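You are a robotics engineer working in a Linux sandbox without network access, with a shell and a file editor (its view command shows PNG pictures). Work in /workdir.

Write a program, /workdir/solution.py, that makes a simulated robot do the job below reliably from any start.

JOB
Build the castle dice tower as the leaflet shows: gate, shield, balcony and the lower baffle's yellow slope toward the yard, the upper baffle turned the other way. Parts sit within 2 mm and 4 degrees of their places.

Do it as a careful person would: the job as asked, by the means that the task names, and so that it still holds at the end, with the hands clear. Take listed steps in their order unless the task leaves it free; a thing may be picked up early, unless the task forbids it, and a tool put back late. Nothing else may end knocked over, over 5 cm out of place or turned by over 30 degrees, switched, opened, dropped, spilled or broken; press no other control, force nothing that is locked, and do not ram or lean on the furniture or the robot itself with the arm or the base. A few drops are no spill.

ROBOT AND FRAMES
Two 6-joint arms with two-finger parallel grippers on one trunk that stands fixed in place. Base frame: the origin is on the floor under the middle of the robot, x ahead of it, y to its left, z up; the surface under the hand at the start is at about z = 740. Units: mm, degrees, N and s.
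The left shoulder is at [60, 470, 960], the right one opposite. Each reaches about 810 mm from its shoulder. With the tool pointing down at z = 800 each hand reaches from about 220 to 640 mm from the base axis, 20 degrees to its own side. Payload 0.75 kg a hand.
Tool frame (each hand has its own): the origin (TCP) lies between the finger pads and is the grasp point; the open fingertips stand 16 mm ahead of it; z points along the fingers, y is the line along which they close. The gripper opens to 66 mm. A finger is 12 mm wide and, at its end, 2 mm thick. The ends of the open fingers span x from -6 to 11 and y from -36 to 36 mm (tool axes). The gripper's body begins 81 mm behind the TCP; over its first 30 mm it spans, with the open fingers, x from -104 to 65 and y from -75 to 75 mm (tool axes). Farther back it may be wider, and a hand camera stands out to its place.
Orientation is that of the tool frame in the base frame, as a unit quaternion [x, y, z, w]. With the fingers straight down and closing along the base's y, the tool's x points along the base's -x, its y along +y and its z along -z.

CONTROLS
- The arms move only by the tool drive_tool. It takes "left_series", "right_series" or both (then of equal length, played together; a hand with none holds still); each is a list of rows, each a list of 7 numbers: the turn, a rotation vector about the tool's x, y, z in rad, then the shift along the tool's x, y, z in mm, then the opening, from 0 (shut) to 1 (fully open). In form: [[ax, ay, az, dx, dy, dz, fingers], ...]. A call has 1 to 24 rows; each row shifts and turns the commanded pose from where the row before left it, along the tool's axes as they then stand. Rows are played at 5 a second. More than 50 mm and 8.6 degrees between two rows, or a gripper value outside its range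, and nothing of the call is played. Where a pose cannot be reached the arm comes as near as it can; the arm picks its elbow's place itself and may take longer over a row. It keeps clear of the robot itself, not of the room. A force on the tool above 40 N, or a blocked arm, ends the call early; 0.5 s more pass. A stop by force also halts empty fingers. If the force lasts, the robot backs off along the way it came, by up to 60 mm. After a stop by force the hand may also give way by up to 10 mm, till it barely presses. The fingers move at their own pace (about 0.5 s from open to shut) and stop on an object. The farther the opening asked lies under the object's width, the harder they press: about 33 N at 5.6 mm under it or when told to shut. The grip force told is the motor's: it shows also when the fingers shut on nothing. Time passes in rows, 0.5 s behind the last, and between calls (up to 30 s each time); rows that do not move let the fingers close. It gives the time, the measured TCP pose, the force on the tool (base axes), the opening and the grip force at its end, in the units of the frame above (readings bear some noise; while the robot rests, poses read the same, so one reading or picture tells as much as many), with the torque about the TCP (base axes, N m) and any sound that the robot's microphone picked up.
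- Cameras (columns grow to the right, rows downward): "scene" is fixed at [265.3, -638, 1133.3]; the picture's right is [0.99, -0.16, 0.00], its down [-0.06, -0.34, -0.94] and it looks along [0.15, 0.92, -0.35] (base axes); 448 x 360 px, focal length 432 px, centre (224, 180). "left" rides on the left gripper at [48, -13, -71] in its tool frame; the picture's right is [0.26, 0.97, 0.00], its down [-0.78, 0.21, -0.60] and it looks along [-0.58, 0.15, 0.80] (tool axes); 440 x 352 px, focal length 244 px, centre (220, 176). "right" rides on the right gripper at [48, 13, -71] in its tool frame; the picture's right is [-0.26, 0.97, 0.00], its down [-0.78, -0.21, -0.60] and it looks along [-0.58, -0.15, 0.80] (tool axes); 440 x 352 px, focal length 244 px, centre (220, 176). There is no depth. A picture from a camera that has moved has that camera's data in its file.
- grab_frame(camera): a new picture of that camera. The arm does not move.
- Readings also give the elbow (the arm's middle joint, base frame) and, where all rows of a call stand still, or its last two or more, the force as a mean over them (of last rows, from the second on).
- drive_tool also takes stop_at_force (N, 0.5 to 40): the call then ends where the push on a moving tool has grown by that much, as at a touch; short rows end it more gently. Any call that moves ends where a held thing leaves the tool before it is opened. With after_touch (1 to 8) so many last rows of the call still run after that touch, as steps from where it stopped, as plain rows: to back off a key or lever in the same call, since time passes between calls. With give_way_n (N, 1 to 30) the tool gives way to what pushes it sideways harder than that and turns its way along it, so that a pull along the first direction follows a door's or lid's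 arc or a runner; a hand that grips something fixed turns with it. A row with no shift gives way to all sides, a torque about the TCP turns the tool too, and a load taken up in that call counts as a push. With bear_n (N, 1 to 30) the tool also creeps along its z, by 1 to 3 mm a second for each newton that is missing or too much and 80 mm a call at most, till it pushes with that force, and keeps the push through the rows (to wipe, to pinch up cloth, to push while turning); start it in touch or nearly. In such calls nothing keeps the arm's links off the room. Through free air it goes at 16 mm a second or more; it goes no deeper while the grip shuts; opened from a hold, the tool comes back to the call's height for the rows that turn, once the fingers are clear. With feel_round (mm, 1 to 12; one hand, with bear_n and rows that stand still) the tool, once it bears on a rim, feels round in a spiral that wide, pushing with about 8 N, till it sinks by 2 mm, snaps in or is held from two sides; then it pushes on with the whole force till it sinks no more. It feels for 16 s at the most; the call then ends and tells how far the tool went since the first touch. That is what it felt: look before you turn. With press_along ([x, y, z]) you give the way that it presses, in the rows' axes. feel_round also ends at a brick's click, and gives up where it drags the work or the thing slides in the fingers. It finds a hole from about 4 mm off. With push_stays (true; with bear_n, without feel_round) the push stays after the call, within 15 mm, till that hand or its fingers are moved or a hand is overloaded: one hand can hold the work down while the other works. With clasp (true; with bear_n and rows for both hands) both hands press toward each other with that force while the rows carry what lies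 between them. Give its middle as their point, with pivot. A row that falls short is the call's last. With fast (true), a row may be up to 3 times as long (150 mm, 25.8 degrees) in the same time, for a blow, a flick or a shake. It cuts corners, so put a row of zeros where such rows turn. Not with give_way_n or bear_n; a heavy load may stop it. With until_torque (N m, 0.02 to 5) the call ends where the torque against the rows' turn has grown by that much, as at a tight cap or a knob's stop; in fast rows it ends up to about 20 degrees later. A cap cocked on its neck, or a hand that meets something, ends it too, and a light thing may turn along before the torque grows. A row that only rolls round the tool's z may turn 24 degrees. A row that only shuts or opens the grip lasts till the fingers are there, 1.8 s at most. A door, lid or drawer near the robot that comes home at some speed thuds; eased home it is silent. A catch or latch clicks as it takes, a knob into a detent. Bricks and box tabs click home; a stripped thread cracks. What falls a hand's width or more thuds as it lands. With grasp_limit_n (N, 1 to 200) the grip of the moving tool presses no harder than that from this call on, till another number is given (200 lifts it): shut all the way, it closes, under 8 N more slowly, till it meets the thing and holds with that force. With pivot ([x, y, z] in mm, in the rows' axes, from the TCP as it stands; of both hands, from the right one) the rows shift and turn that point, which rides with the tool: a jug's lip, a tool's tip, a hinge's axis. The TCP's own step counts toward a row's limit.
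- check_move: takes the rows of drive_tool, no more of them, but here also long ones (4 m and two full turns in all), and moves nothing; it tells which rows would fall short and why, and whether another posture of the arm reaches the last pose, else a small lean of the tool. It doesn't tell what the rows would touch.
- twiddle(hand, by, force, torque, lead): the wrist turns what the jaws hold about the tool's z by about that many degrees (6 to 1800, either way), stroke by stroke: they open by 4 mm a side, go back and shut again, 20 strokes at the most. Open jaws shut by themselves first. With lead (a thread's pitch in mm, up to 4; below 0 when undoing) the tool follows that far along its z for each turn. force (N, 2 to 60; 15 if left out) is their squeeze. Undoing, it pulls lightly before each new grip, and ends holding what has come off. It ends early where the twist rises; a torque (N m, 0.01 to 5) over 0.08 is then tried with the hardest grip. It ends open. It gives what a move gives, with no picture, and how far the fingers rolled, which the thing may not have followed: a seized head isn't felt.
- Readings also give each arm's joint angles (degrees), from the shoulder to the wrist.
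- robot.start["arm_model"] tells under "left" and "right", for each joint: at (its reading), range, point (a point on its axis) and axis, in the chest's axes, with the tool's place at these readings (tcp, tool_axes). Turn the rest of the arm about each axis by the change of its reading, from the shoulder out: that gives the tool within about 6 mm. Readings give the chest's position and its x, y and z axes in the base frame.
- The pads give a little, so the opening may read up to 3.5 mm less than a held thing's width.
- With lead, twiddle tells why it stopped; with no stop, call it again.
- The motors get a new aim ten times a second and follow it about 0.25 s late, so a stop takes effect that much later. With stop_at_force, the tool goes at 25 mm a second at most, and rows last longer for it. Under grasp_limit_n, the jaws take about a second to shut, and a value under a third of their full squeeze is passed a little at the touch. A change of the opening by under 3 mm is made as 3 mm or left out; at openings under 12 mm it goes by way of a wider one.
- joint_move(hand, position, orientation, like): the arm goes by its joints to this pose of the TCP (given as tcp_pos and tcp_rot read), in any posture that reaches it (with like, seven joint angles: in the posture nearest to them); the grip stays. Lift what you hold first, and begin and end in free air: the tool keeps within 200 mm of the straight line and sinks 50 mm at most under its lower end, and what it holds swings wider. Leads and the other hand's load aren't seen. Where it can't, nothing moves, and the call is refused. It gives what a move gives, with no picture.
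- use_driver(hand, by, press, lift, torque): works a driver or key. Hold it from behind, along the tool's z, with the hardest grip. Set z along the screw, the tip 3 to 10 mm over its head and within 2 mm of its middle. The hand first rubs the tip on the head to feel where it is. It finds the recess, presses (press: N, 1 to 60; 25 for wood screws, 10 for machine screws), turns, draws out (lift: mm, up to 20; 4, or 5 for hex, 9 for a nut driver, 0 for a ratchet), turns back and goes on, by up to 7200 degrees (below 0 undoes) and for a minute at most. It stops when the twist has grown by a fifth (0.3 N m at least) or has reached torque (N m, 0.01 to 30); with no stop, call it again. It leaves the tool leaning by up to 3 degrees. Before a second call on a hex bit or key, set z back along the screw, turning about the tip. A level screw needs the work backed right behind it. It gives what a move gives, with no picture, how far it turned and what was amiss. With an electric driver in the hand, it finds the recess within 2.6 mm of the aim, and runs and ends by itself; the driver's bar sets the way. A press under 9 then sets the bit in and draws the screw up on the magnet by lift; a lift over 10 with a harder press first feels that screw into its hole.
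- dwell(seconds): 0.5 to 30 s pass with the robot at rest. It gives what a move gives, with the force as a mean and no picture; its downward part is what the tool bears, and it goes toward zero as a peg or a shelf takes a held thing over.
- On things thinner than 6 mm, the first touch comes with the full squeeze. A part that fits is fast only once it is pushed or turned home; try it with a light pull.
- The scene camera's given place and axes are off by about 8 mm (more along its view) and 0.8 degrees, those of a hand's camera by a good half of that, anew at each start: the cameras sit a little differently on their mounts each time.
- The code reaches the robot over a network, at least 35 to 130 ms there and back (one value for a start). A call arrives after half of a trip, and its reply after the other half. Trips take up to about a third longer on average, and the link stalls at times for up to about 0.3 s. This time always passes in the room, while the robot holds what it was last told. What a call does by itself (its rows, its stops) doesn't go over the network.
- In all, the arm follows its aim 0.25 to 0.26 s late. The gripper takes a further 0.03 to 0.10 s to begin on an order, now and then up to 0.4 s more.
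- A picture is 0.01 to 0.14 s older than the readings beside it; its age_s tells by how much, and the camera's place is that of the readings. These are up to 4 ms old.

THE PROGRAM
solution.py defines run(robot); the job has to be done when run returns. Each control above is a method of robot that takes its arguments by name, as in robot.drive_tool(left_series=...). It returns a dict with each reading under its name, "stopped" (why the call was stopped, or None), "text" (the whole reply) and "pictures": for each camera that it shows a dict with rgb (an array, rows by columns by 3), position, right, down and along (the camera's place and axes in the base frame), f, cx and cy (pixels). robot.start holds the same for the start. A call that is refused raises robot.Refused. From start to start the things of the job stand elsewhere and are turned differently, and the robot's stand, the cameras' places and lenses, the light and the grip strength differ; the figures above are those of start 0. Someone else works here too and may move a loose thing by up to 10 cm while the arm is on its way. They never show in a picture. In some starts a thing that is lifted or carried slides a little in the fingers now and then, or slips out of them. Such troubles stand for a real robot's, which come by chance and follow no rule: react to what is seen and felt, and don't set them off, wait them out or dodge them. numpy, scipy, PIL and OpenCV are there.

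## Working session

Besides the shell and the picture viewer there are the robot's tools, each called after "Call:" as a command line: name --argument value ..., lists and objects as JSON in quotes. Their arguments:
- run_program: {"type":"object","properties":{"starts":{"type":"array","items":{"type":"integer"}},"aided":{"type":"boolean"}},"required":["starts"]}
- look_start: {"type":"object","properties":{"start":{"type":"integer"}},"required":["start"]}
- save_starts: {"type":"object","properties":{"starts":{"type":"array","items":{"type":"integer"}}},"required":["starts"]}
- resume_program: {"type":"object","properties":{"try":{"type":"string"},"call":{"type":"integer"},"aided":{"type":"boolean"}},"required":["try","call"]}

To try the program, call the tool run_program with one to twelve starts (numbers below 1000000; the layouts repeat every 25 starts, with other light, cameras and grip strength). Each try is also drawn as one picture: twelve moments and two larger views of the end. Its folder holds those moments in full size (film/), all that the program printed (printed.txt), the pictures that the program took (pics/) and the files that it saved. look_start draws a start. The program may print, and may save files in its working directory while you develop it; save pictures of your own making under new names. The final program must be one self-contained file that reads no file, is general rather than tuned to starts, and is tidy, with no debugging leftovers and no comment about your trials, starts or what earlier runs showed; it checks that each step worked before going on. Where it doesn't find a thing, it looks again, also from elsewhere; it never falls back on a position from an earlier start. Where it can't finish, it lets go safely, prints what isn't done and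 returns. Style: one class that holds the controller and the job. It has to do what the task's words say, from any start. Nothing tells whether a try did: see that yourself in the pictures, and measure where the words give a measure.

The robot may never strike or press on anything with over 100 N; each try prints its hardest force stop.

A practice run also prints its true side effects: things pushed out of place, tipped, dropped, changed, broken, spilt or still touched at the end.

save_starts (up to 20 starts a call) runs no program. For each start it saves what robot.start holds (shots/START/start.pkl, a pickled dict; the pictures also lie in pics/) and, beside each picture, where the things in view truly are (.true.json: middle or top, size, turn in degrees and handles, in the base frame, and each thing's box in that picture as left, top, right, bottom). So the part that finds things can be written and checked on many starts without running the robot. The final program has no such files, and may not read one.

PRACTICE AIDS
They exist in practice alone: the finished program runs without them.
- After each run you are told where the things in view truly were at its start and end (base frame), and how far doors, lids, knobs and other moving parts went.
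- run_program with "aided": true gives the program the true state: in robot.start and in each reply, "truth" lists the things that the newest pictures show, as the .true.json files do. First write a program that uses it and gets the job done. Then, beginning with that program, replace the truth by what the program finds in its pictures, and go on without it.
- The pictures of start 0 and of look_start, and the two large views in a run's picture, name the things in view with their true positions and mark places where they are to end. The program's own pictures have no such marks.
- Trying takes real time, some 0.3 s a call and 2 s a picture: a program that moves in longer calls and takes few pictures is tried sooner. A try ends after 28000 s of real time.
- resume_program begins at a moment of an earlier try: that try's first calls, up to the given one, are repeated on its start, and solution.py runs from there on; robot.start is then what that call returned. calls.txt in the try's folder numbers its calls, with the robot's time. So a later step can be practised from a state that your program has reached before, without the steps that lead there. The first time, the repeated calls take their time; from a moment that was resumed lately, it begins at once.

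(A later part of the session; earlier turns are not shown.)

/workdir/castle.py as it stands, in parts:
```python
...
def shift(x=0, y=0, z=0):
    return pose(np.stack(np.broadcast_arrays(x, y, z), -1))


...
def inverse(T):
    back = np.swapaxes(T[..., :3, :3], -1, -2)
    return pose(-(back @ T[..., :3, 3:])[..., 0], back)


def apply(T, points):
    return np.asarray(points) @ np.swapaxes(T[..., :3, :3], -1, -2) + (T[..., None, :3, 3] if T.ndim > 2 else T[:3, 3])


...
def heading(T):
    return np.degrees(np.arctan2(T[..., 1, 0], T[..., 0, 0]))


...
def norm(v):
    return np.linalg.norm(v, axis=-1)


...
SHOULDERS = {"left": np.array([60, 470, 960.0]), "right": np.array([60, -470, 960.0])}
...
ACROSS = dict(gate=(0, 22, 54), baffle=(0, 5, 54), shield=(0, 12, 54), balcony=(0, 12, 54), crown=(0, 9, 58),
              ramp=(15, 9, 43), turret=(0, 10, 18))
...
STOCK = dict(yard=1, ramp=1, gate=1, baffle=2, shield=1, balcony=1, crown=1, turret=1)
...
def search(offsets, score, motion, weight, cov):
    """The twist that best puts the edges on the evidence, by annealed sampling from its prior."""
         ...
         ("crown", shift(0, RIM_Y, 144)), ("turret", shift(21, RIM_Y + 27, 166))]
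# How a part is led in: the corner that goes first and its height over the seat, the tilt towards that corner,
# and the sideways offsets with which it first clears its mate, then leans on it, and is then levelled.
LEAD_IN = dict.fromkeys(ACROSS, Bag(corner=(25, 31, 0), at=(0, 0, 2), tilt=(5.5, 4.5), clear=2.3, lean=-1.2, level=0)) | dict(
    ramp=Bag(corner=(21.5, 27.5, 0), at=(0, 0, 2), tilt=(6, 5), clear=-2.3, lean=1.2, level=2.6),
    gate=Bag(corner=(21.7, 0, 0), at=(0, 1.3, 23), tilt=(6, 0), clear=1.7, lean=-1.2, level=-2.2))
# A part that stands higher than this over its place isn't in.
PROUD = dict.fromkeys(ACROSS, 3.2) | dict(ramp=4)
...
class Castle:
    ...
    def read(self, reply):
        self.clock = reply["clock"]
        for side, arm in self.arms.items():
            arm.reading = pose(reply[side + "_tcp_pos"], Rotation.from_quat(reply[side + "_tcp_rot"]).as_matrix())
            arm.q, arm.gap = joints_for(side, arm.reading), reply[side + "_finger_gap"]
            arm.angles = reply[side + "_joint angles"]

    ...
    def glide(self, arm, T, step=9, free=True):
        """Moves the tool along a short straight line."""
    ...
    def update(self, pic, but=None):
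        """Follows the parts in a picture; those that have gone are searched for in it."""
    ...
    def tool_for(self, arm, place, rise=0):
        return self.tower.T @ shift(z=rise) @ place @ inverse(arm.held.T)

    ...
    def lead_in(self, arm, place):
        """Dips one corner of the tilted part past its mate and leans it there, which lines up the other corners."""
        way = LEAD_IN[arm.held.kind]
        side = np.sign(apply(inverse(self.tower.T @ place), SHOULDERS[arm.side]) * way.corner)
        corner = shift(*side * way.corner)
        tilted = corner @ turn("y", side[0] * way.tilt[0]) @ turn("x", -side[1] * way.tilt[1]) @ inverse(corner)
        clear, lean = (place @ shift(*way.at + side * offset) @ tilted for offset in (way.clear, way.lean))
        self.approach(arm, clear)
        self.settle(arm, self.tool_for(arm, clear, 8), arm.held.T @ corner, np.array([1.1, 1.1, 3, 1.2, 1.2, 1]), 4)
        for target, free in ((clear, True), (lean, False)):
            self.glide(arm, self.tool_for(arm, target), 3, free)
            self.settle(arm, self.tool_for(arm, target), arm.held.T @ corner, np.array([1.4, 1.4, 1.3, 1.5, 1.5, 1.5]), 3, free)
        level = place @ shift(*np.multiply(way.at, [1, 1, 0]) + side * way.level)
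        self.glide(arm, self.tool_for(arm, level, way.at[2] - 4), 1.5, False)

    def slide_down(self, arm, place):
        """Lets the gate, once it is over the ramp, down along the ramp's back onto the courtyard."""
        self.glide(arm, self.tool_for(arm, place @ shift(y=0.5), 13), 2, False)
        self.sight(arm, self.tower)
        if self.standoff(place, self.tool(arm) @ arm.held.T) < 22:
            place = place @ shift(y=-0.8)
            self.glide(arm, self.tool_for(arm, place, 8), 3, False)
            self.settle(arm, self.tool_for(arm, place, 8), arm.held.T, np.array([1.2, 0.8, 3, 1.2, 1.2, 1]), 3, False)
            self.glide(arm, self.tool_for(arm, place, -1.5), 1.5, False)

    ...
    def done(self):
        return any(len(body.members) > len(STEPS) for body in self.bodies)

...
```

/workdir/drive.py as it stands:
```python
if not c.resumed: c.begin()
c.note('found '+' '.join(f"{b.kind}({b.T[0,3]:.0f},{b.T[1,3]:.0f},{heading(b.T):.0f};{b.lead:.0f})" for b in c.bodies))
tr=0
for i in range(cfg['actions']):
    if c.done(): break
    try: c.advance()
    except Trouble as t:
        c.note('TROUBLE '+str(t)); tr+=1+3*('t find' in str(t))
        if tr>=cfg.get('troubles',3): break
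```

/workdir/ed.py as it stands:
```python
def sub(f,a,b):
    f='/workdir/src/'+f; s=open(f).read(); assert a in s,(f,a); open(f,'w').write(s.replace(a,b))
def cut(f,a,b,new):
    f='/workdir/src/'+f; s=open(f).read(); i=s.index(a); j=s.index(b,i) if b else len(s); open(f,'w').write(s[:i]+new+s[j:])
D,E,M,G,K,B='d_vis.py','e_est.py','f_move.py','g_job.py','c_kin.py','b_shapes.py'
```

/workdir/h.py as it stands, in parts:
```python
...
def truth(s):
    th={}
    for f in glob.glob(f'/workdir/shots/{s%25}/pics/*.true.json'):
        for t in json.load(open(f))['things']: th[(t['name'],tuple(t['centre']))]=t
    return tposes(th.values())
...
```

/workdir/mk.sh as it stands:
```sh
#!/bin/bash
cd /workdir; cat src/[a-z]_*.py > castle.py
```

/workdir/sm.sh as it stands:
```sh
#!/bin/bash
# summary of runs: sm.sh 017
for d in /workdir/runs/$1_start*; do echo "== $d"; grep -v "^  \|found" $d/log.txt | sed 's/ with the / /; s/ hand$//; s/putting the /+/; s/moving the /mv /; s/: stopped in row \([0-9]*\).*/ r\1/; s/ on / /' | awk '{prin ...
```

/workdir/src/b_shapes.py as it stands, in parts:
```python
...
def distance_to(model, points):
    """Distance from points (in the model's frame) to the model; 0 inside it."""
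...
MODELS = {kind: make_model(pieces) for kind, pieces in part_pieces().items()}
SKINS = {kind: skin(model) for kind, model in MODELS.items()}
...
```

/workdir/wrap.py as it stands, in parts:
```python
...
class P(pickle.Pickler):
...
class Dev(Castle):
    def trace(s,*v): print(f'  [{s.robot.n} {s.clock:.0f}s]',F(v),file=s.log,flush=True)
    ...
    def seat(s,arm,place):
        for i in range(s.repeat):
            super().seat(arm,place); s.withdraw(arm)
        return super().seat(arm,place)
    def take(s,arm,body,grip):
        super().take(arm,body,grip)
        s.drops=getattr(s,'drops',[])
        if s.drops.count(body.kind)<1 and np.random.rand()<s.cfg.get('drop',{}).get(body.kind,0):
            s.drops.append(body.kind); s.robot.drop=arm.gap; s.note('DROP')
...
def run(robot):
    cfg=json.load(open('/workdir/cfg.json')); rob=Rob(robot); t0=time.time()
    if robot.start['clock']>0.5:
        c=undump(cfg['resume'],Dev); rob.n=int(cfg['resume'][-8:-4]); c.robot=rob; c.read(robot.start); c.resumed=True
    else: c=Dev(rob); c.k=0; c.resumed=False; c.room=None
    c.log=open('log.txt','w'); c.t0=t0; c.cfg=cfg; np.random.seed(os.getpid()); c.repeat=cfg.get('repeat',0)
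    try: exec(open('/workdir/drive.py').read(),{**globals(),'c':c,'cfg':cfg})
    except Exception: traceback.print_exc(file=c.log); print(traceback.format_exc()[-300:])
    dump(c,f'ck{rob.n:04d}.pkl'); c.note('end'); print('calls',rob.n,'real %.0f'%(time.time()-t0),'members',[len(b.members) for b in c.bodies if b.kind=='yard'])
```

View /workdir/tmp/o.png

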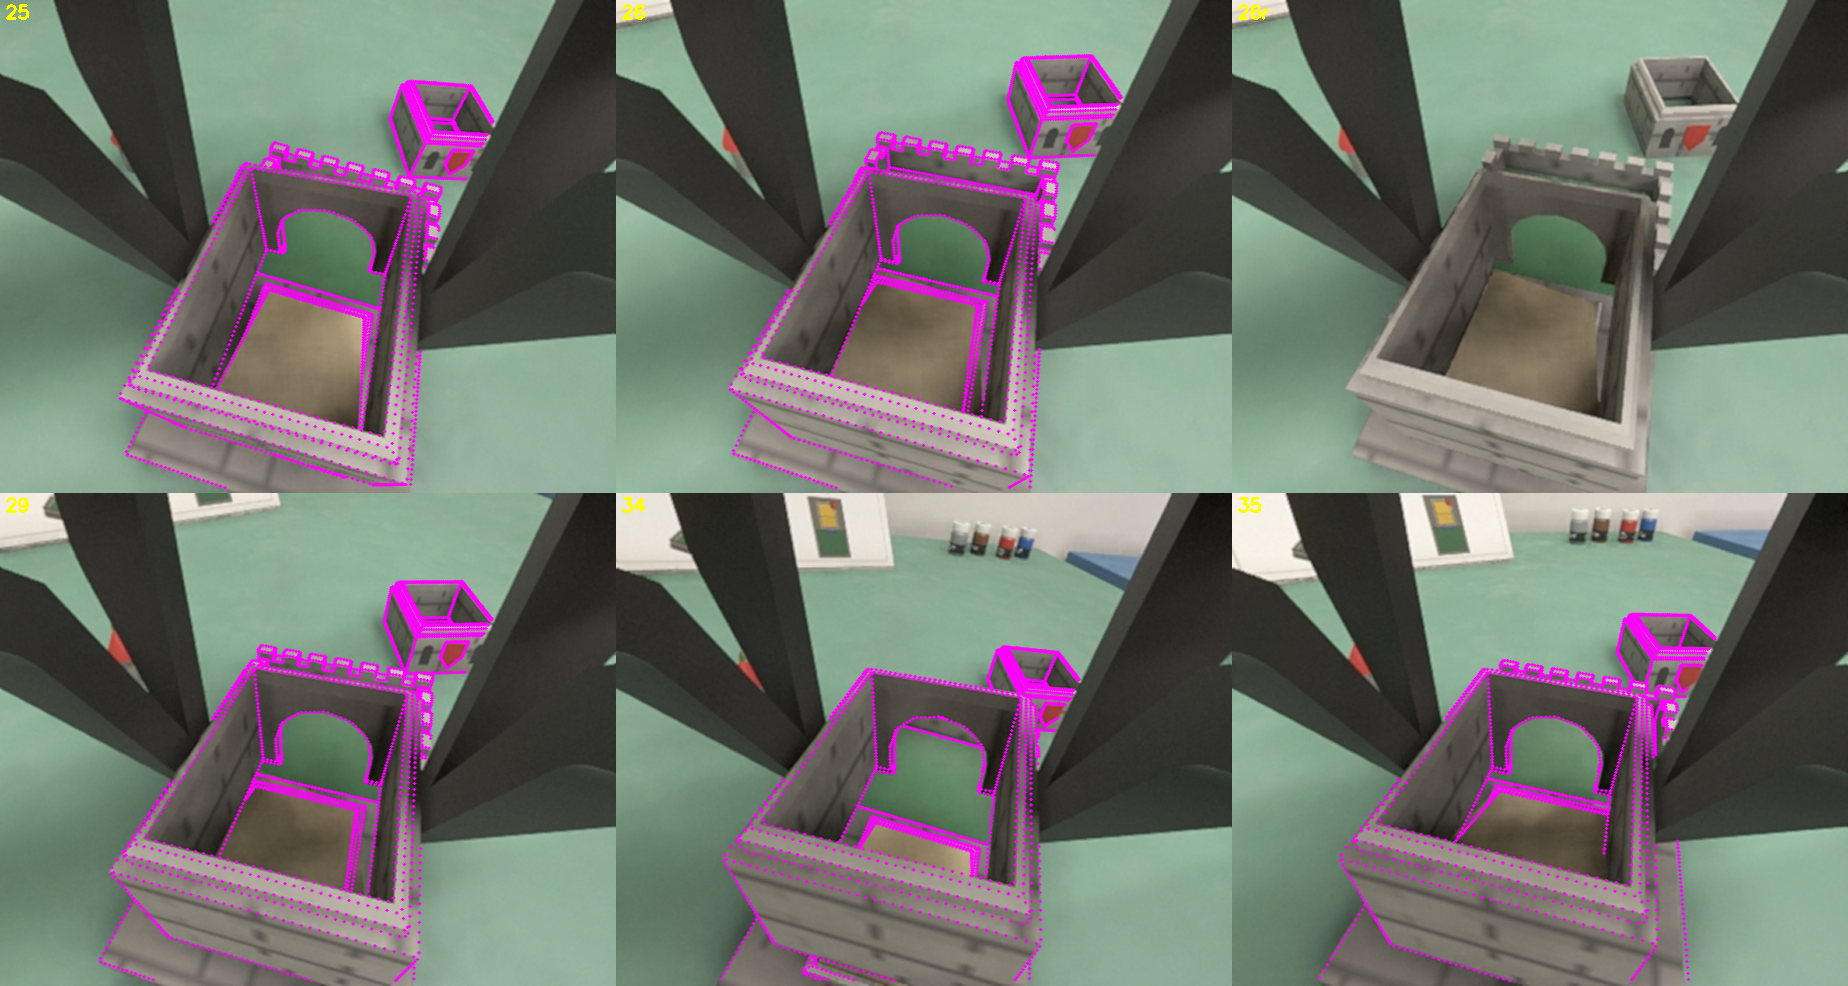

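```bash
cd /workdir && cat tries.py; python - <<'E'
from ed import *
sub(G,'''        level = place @ shift(*np.multiply(way.at, [1, 1, 0]) + side * way.level)
        self.glide(arm, self.tool_for(arm, level, way.at[2] - 4), 1.5, False)''','''        dip = getattr(way, "dip", 0)
        if dip:
            self.glide(arm, self.tool_for(arm, lean, -dip), 1.5, False)
        level = place @ shift(*np.multiply(way.at, [1, 1, 0]) + side * way.level)
        self.glide(arm, self.tool_for(arm, level, way.at[2] - max(4, dip + 1)), 1.5, False)''')
s=open('wrap.py').read()
s=s.replace("        for i in range(s.repeat):","        for i in range(s.repeat*(arm.held.kind in s.cfg.get('kinds',STOCK))):")
s=s.replace("    def take(s,","""    def lead_in(s,arm,place):
        V=s.cfg.get('variants',{}).get(arm.held.kind)
        if V:
            s.nv=getattr(s,'nv',os.getpid())+1; vars(LEAD_IN[arm.held.kind]).update(V[s.nv%len(V)]); s.trace('VAR',s.nv%len(V))
        super().lead_in(arm,place)
    def take(s,""")
open('wrap.py','w').write(s)
s=open('drive.py').read()
s=s.replace("if c.done(): break","if c.done() or any(len(b.members)>=cfg.get('until',99) for b in c.bodies): break")
open('drive.py','w').write(s)
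E
./mk.sh; cat > cfg.json <<'E'
{"actions":70,"troubles":4,"resume":"","repeat":11,"kinds":["gate"],"until":3,"variants":{"gate":[{"lean":-1.2,"level":-2.2,"dip":0},{"lean":-0.6,"level":-1.0,"dip":0},{"lean":-1.0,"level":0,"dip":5.5}]}}
E
cat > vars.py <<'E'
import sys,glob,re,numpy as np
tot={}
for f in sorted(glob.glob(f'runs/{sys.argv[1]}_start*/log.txt')):
    v=None; out={}; L=open(f).read().split('\n')
    for i,l in enumerate(L):
        m=re.search(r'VAR (\d+)',l)
        if m: v=int(m[1])
        if 'TRY' in l and v is not None:
            e=np.array(L[i+1].split('standoff')[1].strip(' []').split(),float); ok=e[2]+0.5*abs(e[3:5]).sum()<3.2
            out[v]=out.get(v,'')+('+' if ok else '-' if e[2]>15 else 'o'); tot.setdefault(v,[]).append(e[2]<15); v=None
    print(f.split('/')[1],sorted(out.items()))
print({k:f'{sum(v)}/{len(v)}' for k,v in sorted(tot.items())})
E
```

```text
import re,sys,glob,numpy as np
np.set_printoptions(suppress=True,precision=1,linewidth=200,floatmode='fixed')
def vec(l): return np.array(re.findall(r'-?\d+\.\d*(?:e-?\d+)?',l[l.rindex('['):]),float)
tot={}
for f in sum([sorted(glob.glob(f'runs/{a}*/log.txt')) for a in sys.argv[1:]],[]):
    L=open(f).read().split('\n'); out=[]
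    for i,l in enumerate(L):
        if '] TRY' in l:
            k=l.split()[-1]; m=vec(L[i+1]); s=m[2]+0.5*np.abs(m[3:5]).sum(); ok=s<3.2
            out.append(f"{k[:3]}{'+' if ok else '-'}{s:.1f}"+('' if ok else f"@{l.split()[0][1:]}")); tot.setdefault(k,[]).append(ok)
    print(f[5:-8],' '.join(out))
print({k:f'{sum(v)}/{len(v)}' for k,v in tot.items()})
```

Call:
run_program --starts '[57,61,75,76,77,80]' --aided true

```text
start 57: the program ran to its end; ended at 716 s after 438 calls; force stops 0; side effects: none; picture: runs/034_start57/film.png
truly, at the start (base frame, mm): castle courtyard middle [567.0, 51.0, 754.0], turned -75.0 degrees; beige ramp middle [347.0, -110.0, 755.0], turned -6.0 degrees; gate storey middle [519.0, 236.0, 762.0], turned 45.0 degrees; baffle floor middle [615.0, -88.0, 750.0], turned -103.0 degrees; shield storey middle [556.0, -260.0, 756.0], turned -82.0 degrees; baffle floor middle [571.0, 390.0, 750.0], turned 31.0 degrees; balcony storey middle [515.0, -147.0, 756.0], turned -109.0 degrees; battlements middle [421.0, 139.0, 755.0], turned 157.0 degrees; red roofed turret middle [434.0, 41.0, 758.0], turned -32.0 degrees
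truly, at the end (base frame, mm): castle courtyard middle [303.0, -2.0, 754.0], turned -88.0 degrees; beige ramp middle [334.0, -1.0, 771.0], turned -88.0 degrees; gate storey middle [334.0, -1.0, 778.0], turned -88.0 degrees; baffle floor middle [396.0, -287.0, 750.0], turned 90.0 degrees; shield storey middle [556.0, -260.0, 756.0], turned -82.0 degrees; baffle floor middle [571.0, 390.0, 750.0], turned 31.0 degrees; balcony storey middle [515.0, -147.0, 756.0], turned -109.0 degrees; battlements middle [421.0, 139.0, 755.0], turned 157.0 degrees; red roofed turret middle [380.0, 266.0, 758.0], turned 115.0 degrees
calls 438 real 1111 members [3]

start 61: the program ran to its end; ended at 988 s after 605 calls; force stops 0; side effects: none; picture: runs/034_start61/film.png
truly, at the start (base frame, mm): castle courtyard middle [400.0, 321.0, 754.0], turned -73.0 degrees; beige ramp middle [535.0, 528.0, 755.0], turned -174.0 degrees; gate storey middle [601.0, 77.0, 762.0], turned -178.0 degrees; baffle floor middle [589.0, 396.0, 750.0], turned 98.0 degrees; shield storey middle [423.0, -131.0, 756.0], turned -103.0 degrees; baffle floor middle [349.0, 463.0, 750.0], turned -60.0 degrees; balcony storey middle [323.0, 137.0, 756.0], turned 142.0 degrees; battlements middle [481.0, 194.0, 755.0], turned 67.0 degrees; red roofed turret middle [437.0, 72.0, 758.0], turned 86.0 degrees
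truly, at the end (base frame, mm): castle courtyard middle [319.0, -2.0, 754.0], turned 58.0 degrees; beige ramp middle [292.0, 14.0, 771.0], turned 58.0 degrees; gate storey middle [292.0, 15.0, 778.0], turned 58.0 degrees; baffle floor middle [589.0, 396.0, 750.0], turned 98.0 degrees; shield storey middle [423.0, -131.0, 756.0], turned -103.0 degrees
calls 605 real 1533 members [3]

start 75: the program ran to its end; ended at 1149 s after 718 calls; force stops 0; side effects: none; picture: runs/034_start75/film.png
truly, at the start (base frame, mm): castle courtyard middle [342.0, 100.0, 754.0], turned 135.0 degrees; beige ramp middle [249.0, 256.0, 755.0], turned 52.0 degrees; gate storey middle [396.0, 261.0, 762.0], turned 37.0 degrees; baffle floor middle [483.0, 280.0, 750.0], turned 2.0 degrees; shield storey middle [535.0, -51.0, 756.0], turned 153.0 degrees; baffle floor middle [574.0, 348.0, 750.0], turned 16.0 degrees; balcony storey middle [377.0, -77.0, 756.0], turned -26.0 degrees; battlements middle [560.0, 172.0, 755.0], turned 74.0 degrees; red roofed turret middle [537.0, 104.0, 758.0], turned -86.0 degrees; leaflet middle [737.0, 79.0, 873.0], turned -91.0 degrees
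truly, at the end (base frame, mm): castle courtyard middle [310.0, 30.0, 754.0], turned 129.0 degrees; beige ramp middle [286.0, 9.0, 771.0], turned 129.0 degrees; gate storey middle [285.0, 9.0, 778.0], turned 129.0 degrees; baffle floor middle [483.0, 280.0, 750.0], turned 2.0 degrees; shield storey middle [535.0, -51.0, 756.0], turned 153.0 degrees; baffle floor middle [574.0, 348.0, 750.0], turned 16.0 degrees; balcony storey middle [390.0, -228.0, 756.0], turned -165.0 degrees; battlements middle [560.0, 172.0, 755.0], turned 74.0 degrees; red roofed turret middle [537.0, 104.0, 758.0], turned -86.0 degrees
calls 718 real 1835 members [3]

start 76: the program ran to its end; ended at 581 s after 360 calls; force stops 0; side effects: none; picture: runs/034_start76/film.png
truly, at the start (base frame, mm): castle courtyard middle [556.0, 75.0, 754.0], turned 100.0 degrees; beige ramp middle [378.0, 162.0, 755.0], turned 161.0 degrees; gate storey middle [379.0, 315.0, 762.0], turned 161.0 degrees; baffle floor middle [403.0, -18.0, 750.0], turned -65.0 degrees; shield storey middle [294.0, 45.0, 756.0], turned 171.0 degrees; baffle floor middle [481.0, 272.0, 750.0], turned -175.0 degrees; balcony storey middle [474.0, -225.0, 756.0], turned 147.0 degrees; battlements middle [599.0, 240.0, 755.0], turned -39.0 degrees; red roofed turret middle [493.0, -29.0, 758.0], turned -90.0 degrees
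truly, at the end (base frame, mm): castle courtyard middle [336.0, 16.0, 754.0], turned 112.0 degrees; beige ramp middle [307.0, 4.0, 771.0], turned 112.0 degrees; gate storey middle [306.0, 4.0, 778.0], turned 112.0 degrees; baffle floor middle [452.0, -400.0, 750.0], turned 75.0 degrees; shield storey middle [450.0, 458.0, 756.0], turned 105.0 degrees; baffle floor middle [481.0, 272.0, 750.0], turned -175.0 degrees; balcony storey middle [474.0, -225.0, 756.0], turned 147.0 degrees; battlements middle [599.0, 240.0, 755.0], turned -39.0 degrees; red roofed turret middle [493.0, -29.0, 758.0], turned -90.0 degrees
calls 360 real 879 members [3]

start 77: the program ran to its end; ended at 858 s after 536 calls; force stops 0; side effects: none; picture: runs/034_start77/film.png
truly, at the start (base frame, mm): castle courtyard middle [480.0, 55.0, 754.0], turned 70.0 degrees; beige ramp middle [600.0, 255.0, 755.0], turned -43.0 degrees; gate storey middle [462.0, 241.0, 762.0], turned 37.0 degrees; baffle floor middle [631.0, 91.0, 750.0], turned 166.0 degrees; shield storey middle [299.0, -49.0, 756.0], turned 16.0 degrees; baffle floor middle [747.0, 347.0, 750.0], turned 10.0 degrees; balcony storey middle [473.0, -105.0, 756.0], turned 169.0 degrees; battlements middle [616.0, -72.0, 755.0], turned -151.0 degrees; red roofed turret middle [660.0, -210.0, 758.0], turned -23.0 degrees
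truly, at the end (base frame, mm): castle courtyard middle [368.0, -3.0, 754.0], turned 103.0 degrees; beige ramp middle [337.0, -11.0, 771.0], turned 103.0 degrees; gate storey middle [337.0, -11.0, 778.0], turned 103.0 degrees; baffle floor middle [453.0, 400.0, 750.0], turned -30.0 degrees; shield storey middle [391.0, -258.0, 756.0], turned -15.0 degrees; balcony storey middle [473.0, -105.0, 756.0], turned 169.0 degrees; battlements middle [472.0, -439.0, 755.0], turned 16.0 degrees; red roofed turret middle [490.0, -317.0, 758.0], turned 175.0 degrees
calls 536 real 1272 members [3]

start 80: the program ran to its end; ended at 642 s after 405 calls; force stops 0; side effects: none; picture: runs/034_start80/film.png
truly, at the start (base frame, mm): castle courtyard middle [561.0, 202.0, 754.0], turned -72.0 degrees; beige ramp middle [329.0, 141.0, 755.0], turned 69.0 degrees; gate storey middle [287.0, 242.0, 762.0], turned -134.0 degrees; baffle floor middle [487.0, 389.0, 750.0], turned 138.0 degrees; shield storey middle [422.0, -75.0, 756.0], turned -178.0 degrees; baffle floor middle [607.0, 410.0, 750.0], turned 126.0 degrees; balcony storey middle [506.0, -147.0, 756.0], turned 57.0 degrees; battlements middle [440.0, 24.0, 755.0], turned 7.0 degrees; red roofed turret middle [322.0, -101.0, 758.0], turned 145.0 degrees
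truly, at the end (base frame, mm): castle courtyard middle [293.0, 36.0, 754.0], turned -179.0 degrees; beige ramp middle [294.0, 4.0, 771.0], turned -179.0 degrees; gate storey middle [294.0, 4.0, 778.0], turned -179.0 degrees; baffle floor middle [487.0, 389.0, 750.0], turned 138.0 degrees; shield storey middle [422.0, -75.0, 756.0], turned -178.0 degrees; baffle floor middle [607.0, 410.0, 750.0], turned 126.0 degrees; balcony storey middle [506.0, -147.0, 756.0], turned 57.0 degrees; red roofed turret middle [322.0, -101.0, 758.0], turned 145.0 degrees
calls 405 real 1007 members [3]
```

```bash
cd /workdir && N=$(ls runs | tail -1 | cut -c1-3); python vars.py $N; ./sm.sh $N
```

```text
034_start57 [(0, 'o--+-++'), (1, 'o+-+-+'), (2, '++++++')]
034_start61 [(0, '+++++-++'), (1, '+++--+-++'), (2, '++++++++')]
034_start75 [(0, '-+++-++++'), (1, '++---o++++'), (2, '+++++++++')]
034_start76 [(0, '+o++'), (1, '+++++'), (2, '++++')]
034_start77 [(0, '+++-+o'), (1, '+ooo-+'), (2, '++++++')]
034_start80 [(0, '++--+'), (1, '+++-+'), (2, '+++++')]
{0: '30/39', 1: '31/41', 2: '38/38'}
== /workdir/runs/034_start57
32 mv turret left | 55 sliding the yard left | 71 mv baffle right | 90 +ramp right | 116 +gate left | 438 end | 
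== /workdir/runs/034_start61
32 mv balcony left | 50 sliding the yard left | 64 mv gate left | 85 +ramp left | 119 +gate left | 339 TROUBLE the gate doesn't go in | 339 +gate left | 605 end | 
== /workdir/runs/034_start75
32 taking another look at the shield | 35 sliding the yard left | 48 mv balcony right | 69 +ramp left | 99 +gate left | 271 TROUBLE the gate doesn't go in | 271 +gate left | 472 TROUBLE the gate doesn't go in | 472 +gate left | 718 end | 
== /workdir/runs/034_start76
32 mv shield left | 52 mv baffle right | 73 sliding the yard left | 89 +ramp left | 114 +gate left | 360 end | 
== /workdir/runs/034_start77
32 mv shield right | 48 sliding the yard left | 60 TROUBLE the yard slipped out of the left | 67 mv crown right | 91 mv baffle left | 111 mv turret right | 132 mv baffle left | 154 +ramp left | 194 +gate left | 536 end | 
== /workdir/runs/034_start80
32 mv ramp left | 49 mv crown left | 72 sliding the yard left | 86 TROUBLE the yard isn't where it was | 89 sliding the yard left | 101 +ramp left | 129 +gate left | 405 end | 
```

```bash
cd /workdir && python - <<'E'
from ed import *
cut(G,'        dip = getattr(way','    def slide_down','''        if way.dip:
            self.glide(arm, self.tool_for(arm, lean, -way.dip), 1.5, False)
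        level = place @ shift(*np.multiply(way.at, [1, 1, 0]) + side * way.level)
        self.glide(arm, self.tool_for(arm, level, way.at[2] - max(4, way.dip + 1)), 1.5, False)

''')
cut(E,'# How a part is led in','# A part that stands higher','''# How a part is led in: the corner that goes first and where it waits over the seat, the tilt towards that corner,
# the sideways offsets with which it first clears its mate and then leans on it, how far it then dips, still tilted,
# and the offset with which it is levelled.
LEAD_IN = dict.fromkeys(ACROSS, Bag(corner=(25, 31, 0), at=(0, 0, 2), tilt=(5.5, 4.5), clear=2.3, lean=-1.2, dip=0, level=0)) | dict(
    ramp=Bag(corner=(21.5, 27.5, 0), at=(0, 0, 2), tilt=(6, 5), clear=-2.3, lean=1.2, dip=0, level=2.6),
    gate=Bag(corner=(21.7, 0, 0), at=(0, 1.3, 23), tilt=(6, 0), clear=1.7, lean=-1, dip=5.5, level=0))
''')
E
./mk.sh; echo '{"actions":70,"troubles":10,"resume":"","repeat":0}' > cfg.json; cat plan.py; sed -n '/^def truth/,/^def /p' h.py; python - <<'E'
from wrap import *
import itertools
for s in range(12):
    t=truth(s); P=np.array([T[:2,3] for k,T in t]); 
    def gap(a,b): return distance_to(MODELS[a[0]],apply(inverse(a[1])@b[1],SKINS[b[0]])).min()
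    d=[norm(a[1][:2,3]-b[1][:2,3]) for a,b in itertools.combinations([x for x in t if x[0] not in('yard','turret')],2)]
    y=[T for k,T in t if k=='yard'][0]
    print(s,P.min(0),P.max(0),'min centre dist %.0f'%min(d),'to yard %.0f'%sorted(norm(P-y[:2,3]))[1],'far %.0f'%max(min(norm(p-sh[:2]) for sh in SHOULDERS.values()) for p in P),'yard',y[:2,3],round(heading(y)))
E
```

```text
# offline planner test on true layouts with maps from the survey logs
from h import *
import functools
def fake(s):
    L=pickle.load(open(f'/workdir/runs/008_start{s}/log.pkl','rb'))
    st=pickle.load(open(f'/workdir/shots/{s}/start.pkl','rb'))
    c=Castle(Bag(start=st))
    f=f'/workdir/tmp/surv{s}.pkl'
    if not os.path.exists(f):
        raw=[]
        for l in L:
            c.read(l['read']); arm=c.arms[l['cam']]; raw.append(Bag(arm=arm,q=arm.q,gap=66,shot=l['pic']))
        for arm in c.arms.values():
            shots=[p.shot for p in raw if p.arm is arm]; arm.table=table_colour(shots)
            arm.mount=find_mount(make_picture(dict(shots[0],rgb=np.max([x['rgb'] for x in shots],0)),arm.table),arm.side,66)
        c.take_stock([c.develop(p) for p in raw])
        pickle.dump((c.backdrop,c.room,c.headroom,[(a.errors,a.mount) for a in c.arms.values()],[(b.kind,b.T) for b in c.bodies]),open(f,'wb'))
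    c=Castle(Bag(start=st))
    c.backdrop,c.room,c.headroom,e,B=pickle.load(open(f,'rb'))
    for a,(er,m) in zip(c.arms.values(),e): a.errors=er; a.mount=m
    for k,T in B: c.add_body(k,T,ON_TABLE)
    for k,T in truth(s):
        if min(norm(T[:2,3]-b[1][:2,3]) for b in B)>40: c.add_body(k,T,ON_TABLE)
    return c
def gname(g):
    z=inverse(g.held)[:3,2]; return f"{'p' if g.width<10 else 'a'}{np.degrees(np.arccos(min(1,-z[2]))):.0f}/{g.cost:.1f}"
def sim(c):
    out=[]
    def move(body,arm,grip,T):
        out.append(f"{body.kind[:4]}:{arm.side[0]}{gname(grip)}>{T[0,3]:.0f},{T[1,3]:.0f},{heading(T):.0f}"); body.T=T
    def build(body,arm,grip,place):
        out.append(f"+{body.kind[:2]}{arm.side[0].upper()}{gname(grip)[1:-4] if grip.cost else ''}"); c.forget(body); c.tower.members.append((MODELS[body.kind],place))
    def slide(sl):
        T=sl.poses[len(sl.tools)-1]; out.append(f"SLIDE{len(sl.tools)}:{sl.arm.side[0]}{gname(sl.grip)}>{T[0,3]:.0f},{T[1,3]:.0f},{heading(T):.0f}(sw{wrap(heading(T)-heading(c.tower.T)):.0f})"); c.tower.T=T
    c.slide_yard=slide; c.move=move; c.build_on=build
    try:
        for i in range(30):
            if c.done(): break
            c.next_action()()
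    except Trouble as t: out.append('TROUBLE '+str(t))
    return out
if __name__=='__main__':
  for s in map(int,sys.argv[1:]):
    c=fake(s); t0=time.time(); out=sim(c)
    print(s,'%.0fs'%(time.time()-t0),' '.join(out),flush=True)
def truth(s):
    th={}
    for f in glob.glob(f'/workdir/shots/{s%25}/pics/*.true.json'):
        for t in json.load(open(f))['things']: th[(t['name'],tuple(t['centre']))]=t
    return tposes(th.values())
def draw(pic,scene,wanted,scale=3,pad=14,gamma=0.75):
0 [249.   -72.96] [574. 348.] min centre dist 89 to yard 170 far 633 yard [342. 100.] 135
1 [ 294.   -228.77] [599. 315.] min centre dist 111 to yard 122 far 634 yard [556.  75.] 100
2 [ 299. -210.] [747. 347.] min centre dist 139 to yard 155 far 698 yard [480.  55.] 70
3 [ 373.86 -209.  ] [631. 362.] min centre dist 104 to yard 162 far 715 yard [402.  89.] -60
4 [ 356.   -227.37] [644. 313.] min centre dist 94 to yard 94 far 650 yard [356.  58.] 174
5 [ 287.   -144.55] [607. 410.] min centre dist 101 to yard 201 far 586 yard [561. 202.] -72
6 [ 306.   -366.58] [593. 226.] min centre dist 108 to yard 107 far 665 yard [ 494. -113.] 175
7 [ 347. -260.] [615. 390.] min centre dist 113 to yard 133 far 674 yard [567.  51.] -75
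8 [ 403.   -222.32] [644. 319.] min centre dist 86 to yard 177 far 697 yard [590.  18.] 70
9 [ 425.   -189.89] [725. 435.] min centre dist 115 to yard 129 far 684 yard [569. 176.] 94
10 [ 361.   -241.06] [666. 268.] min centre dist 110 to yard 163 far 718 yard [462. -94.] -99
11 [ 320.23 -131.  ] [601. 528.] min centre dist 143 to yard 151 far 669 yard [400. 321.] -73
```

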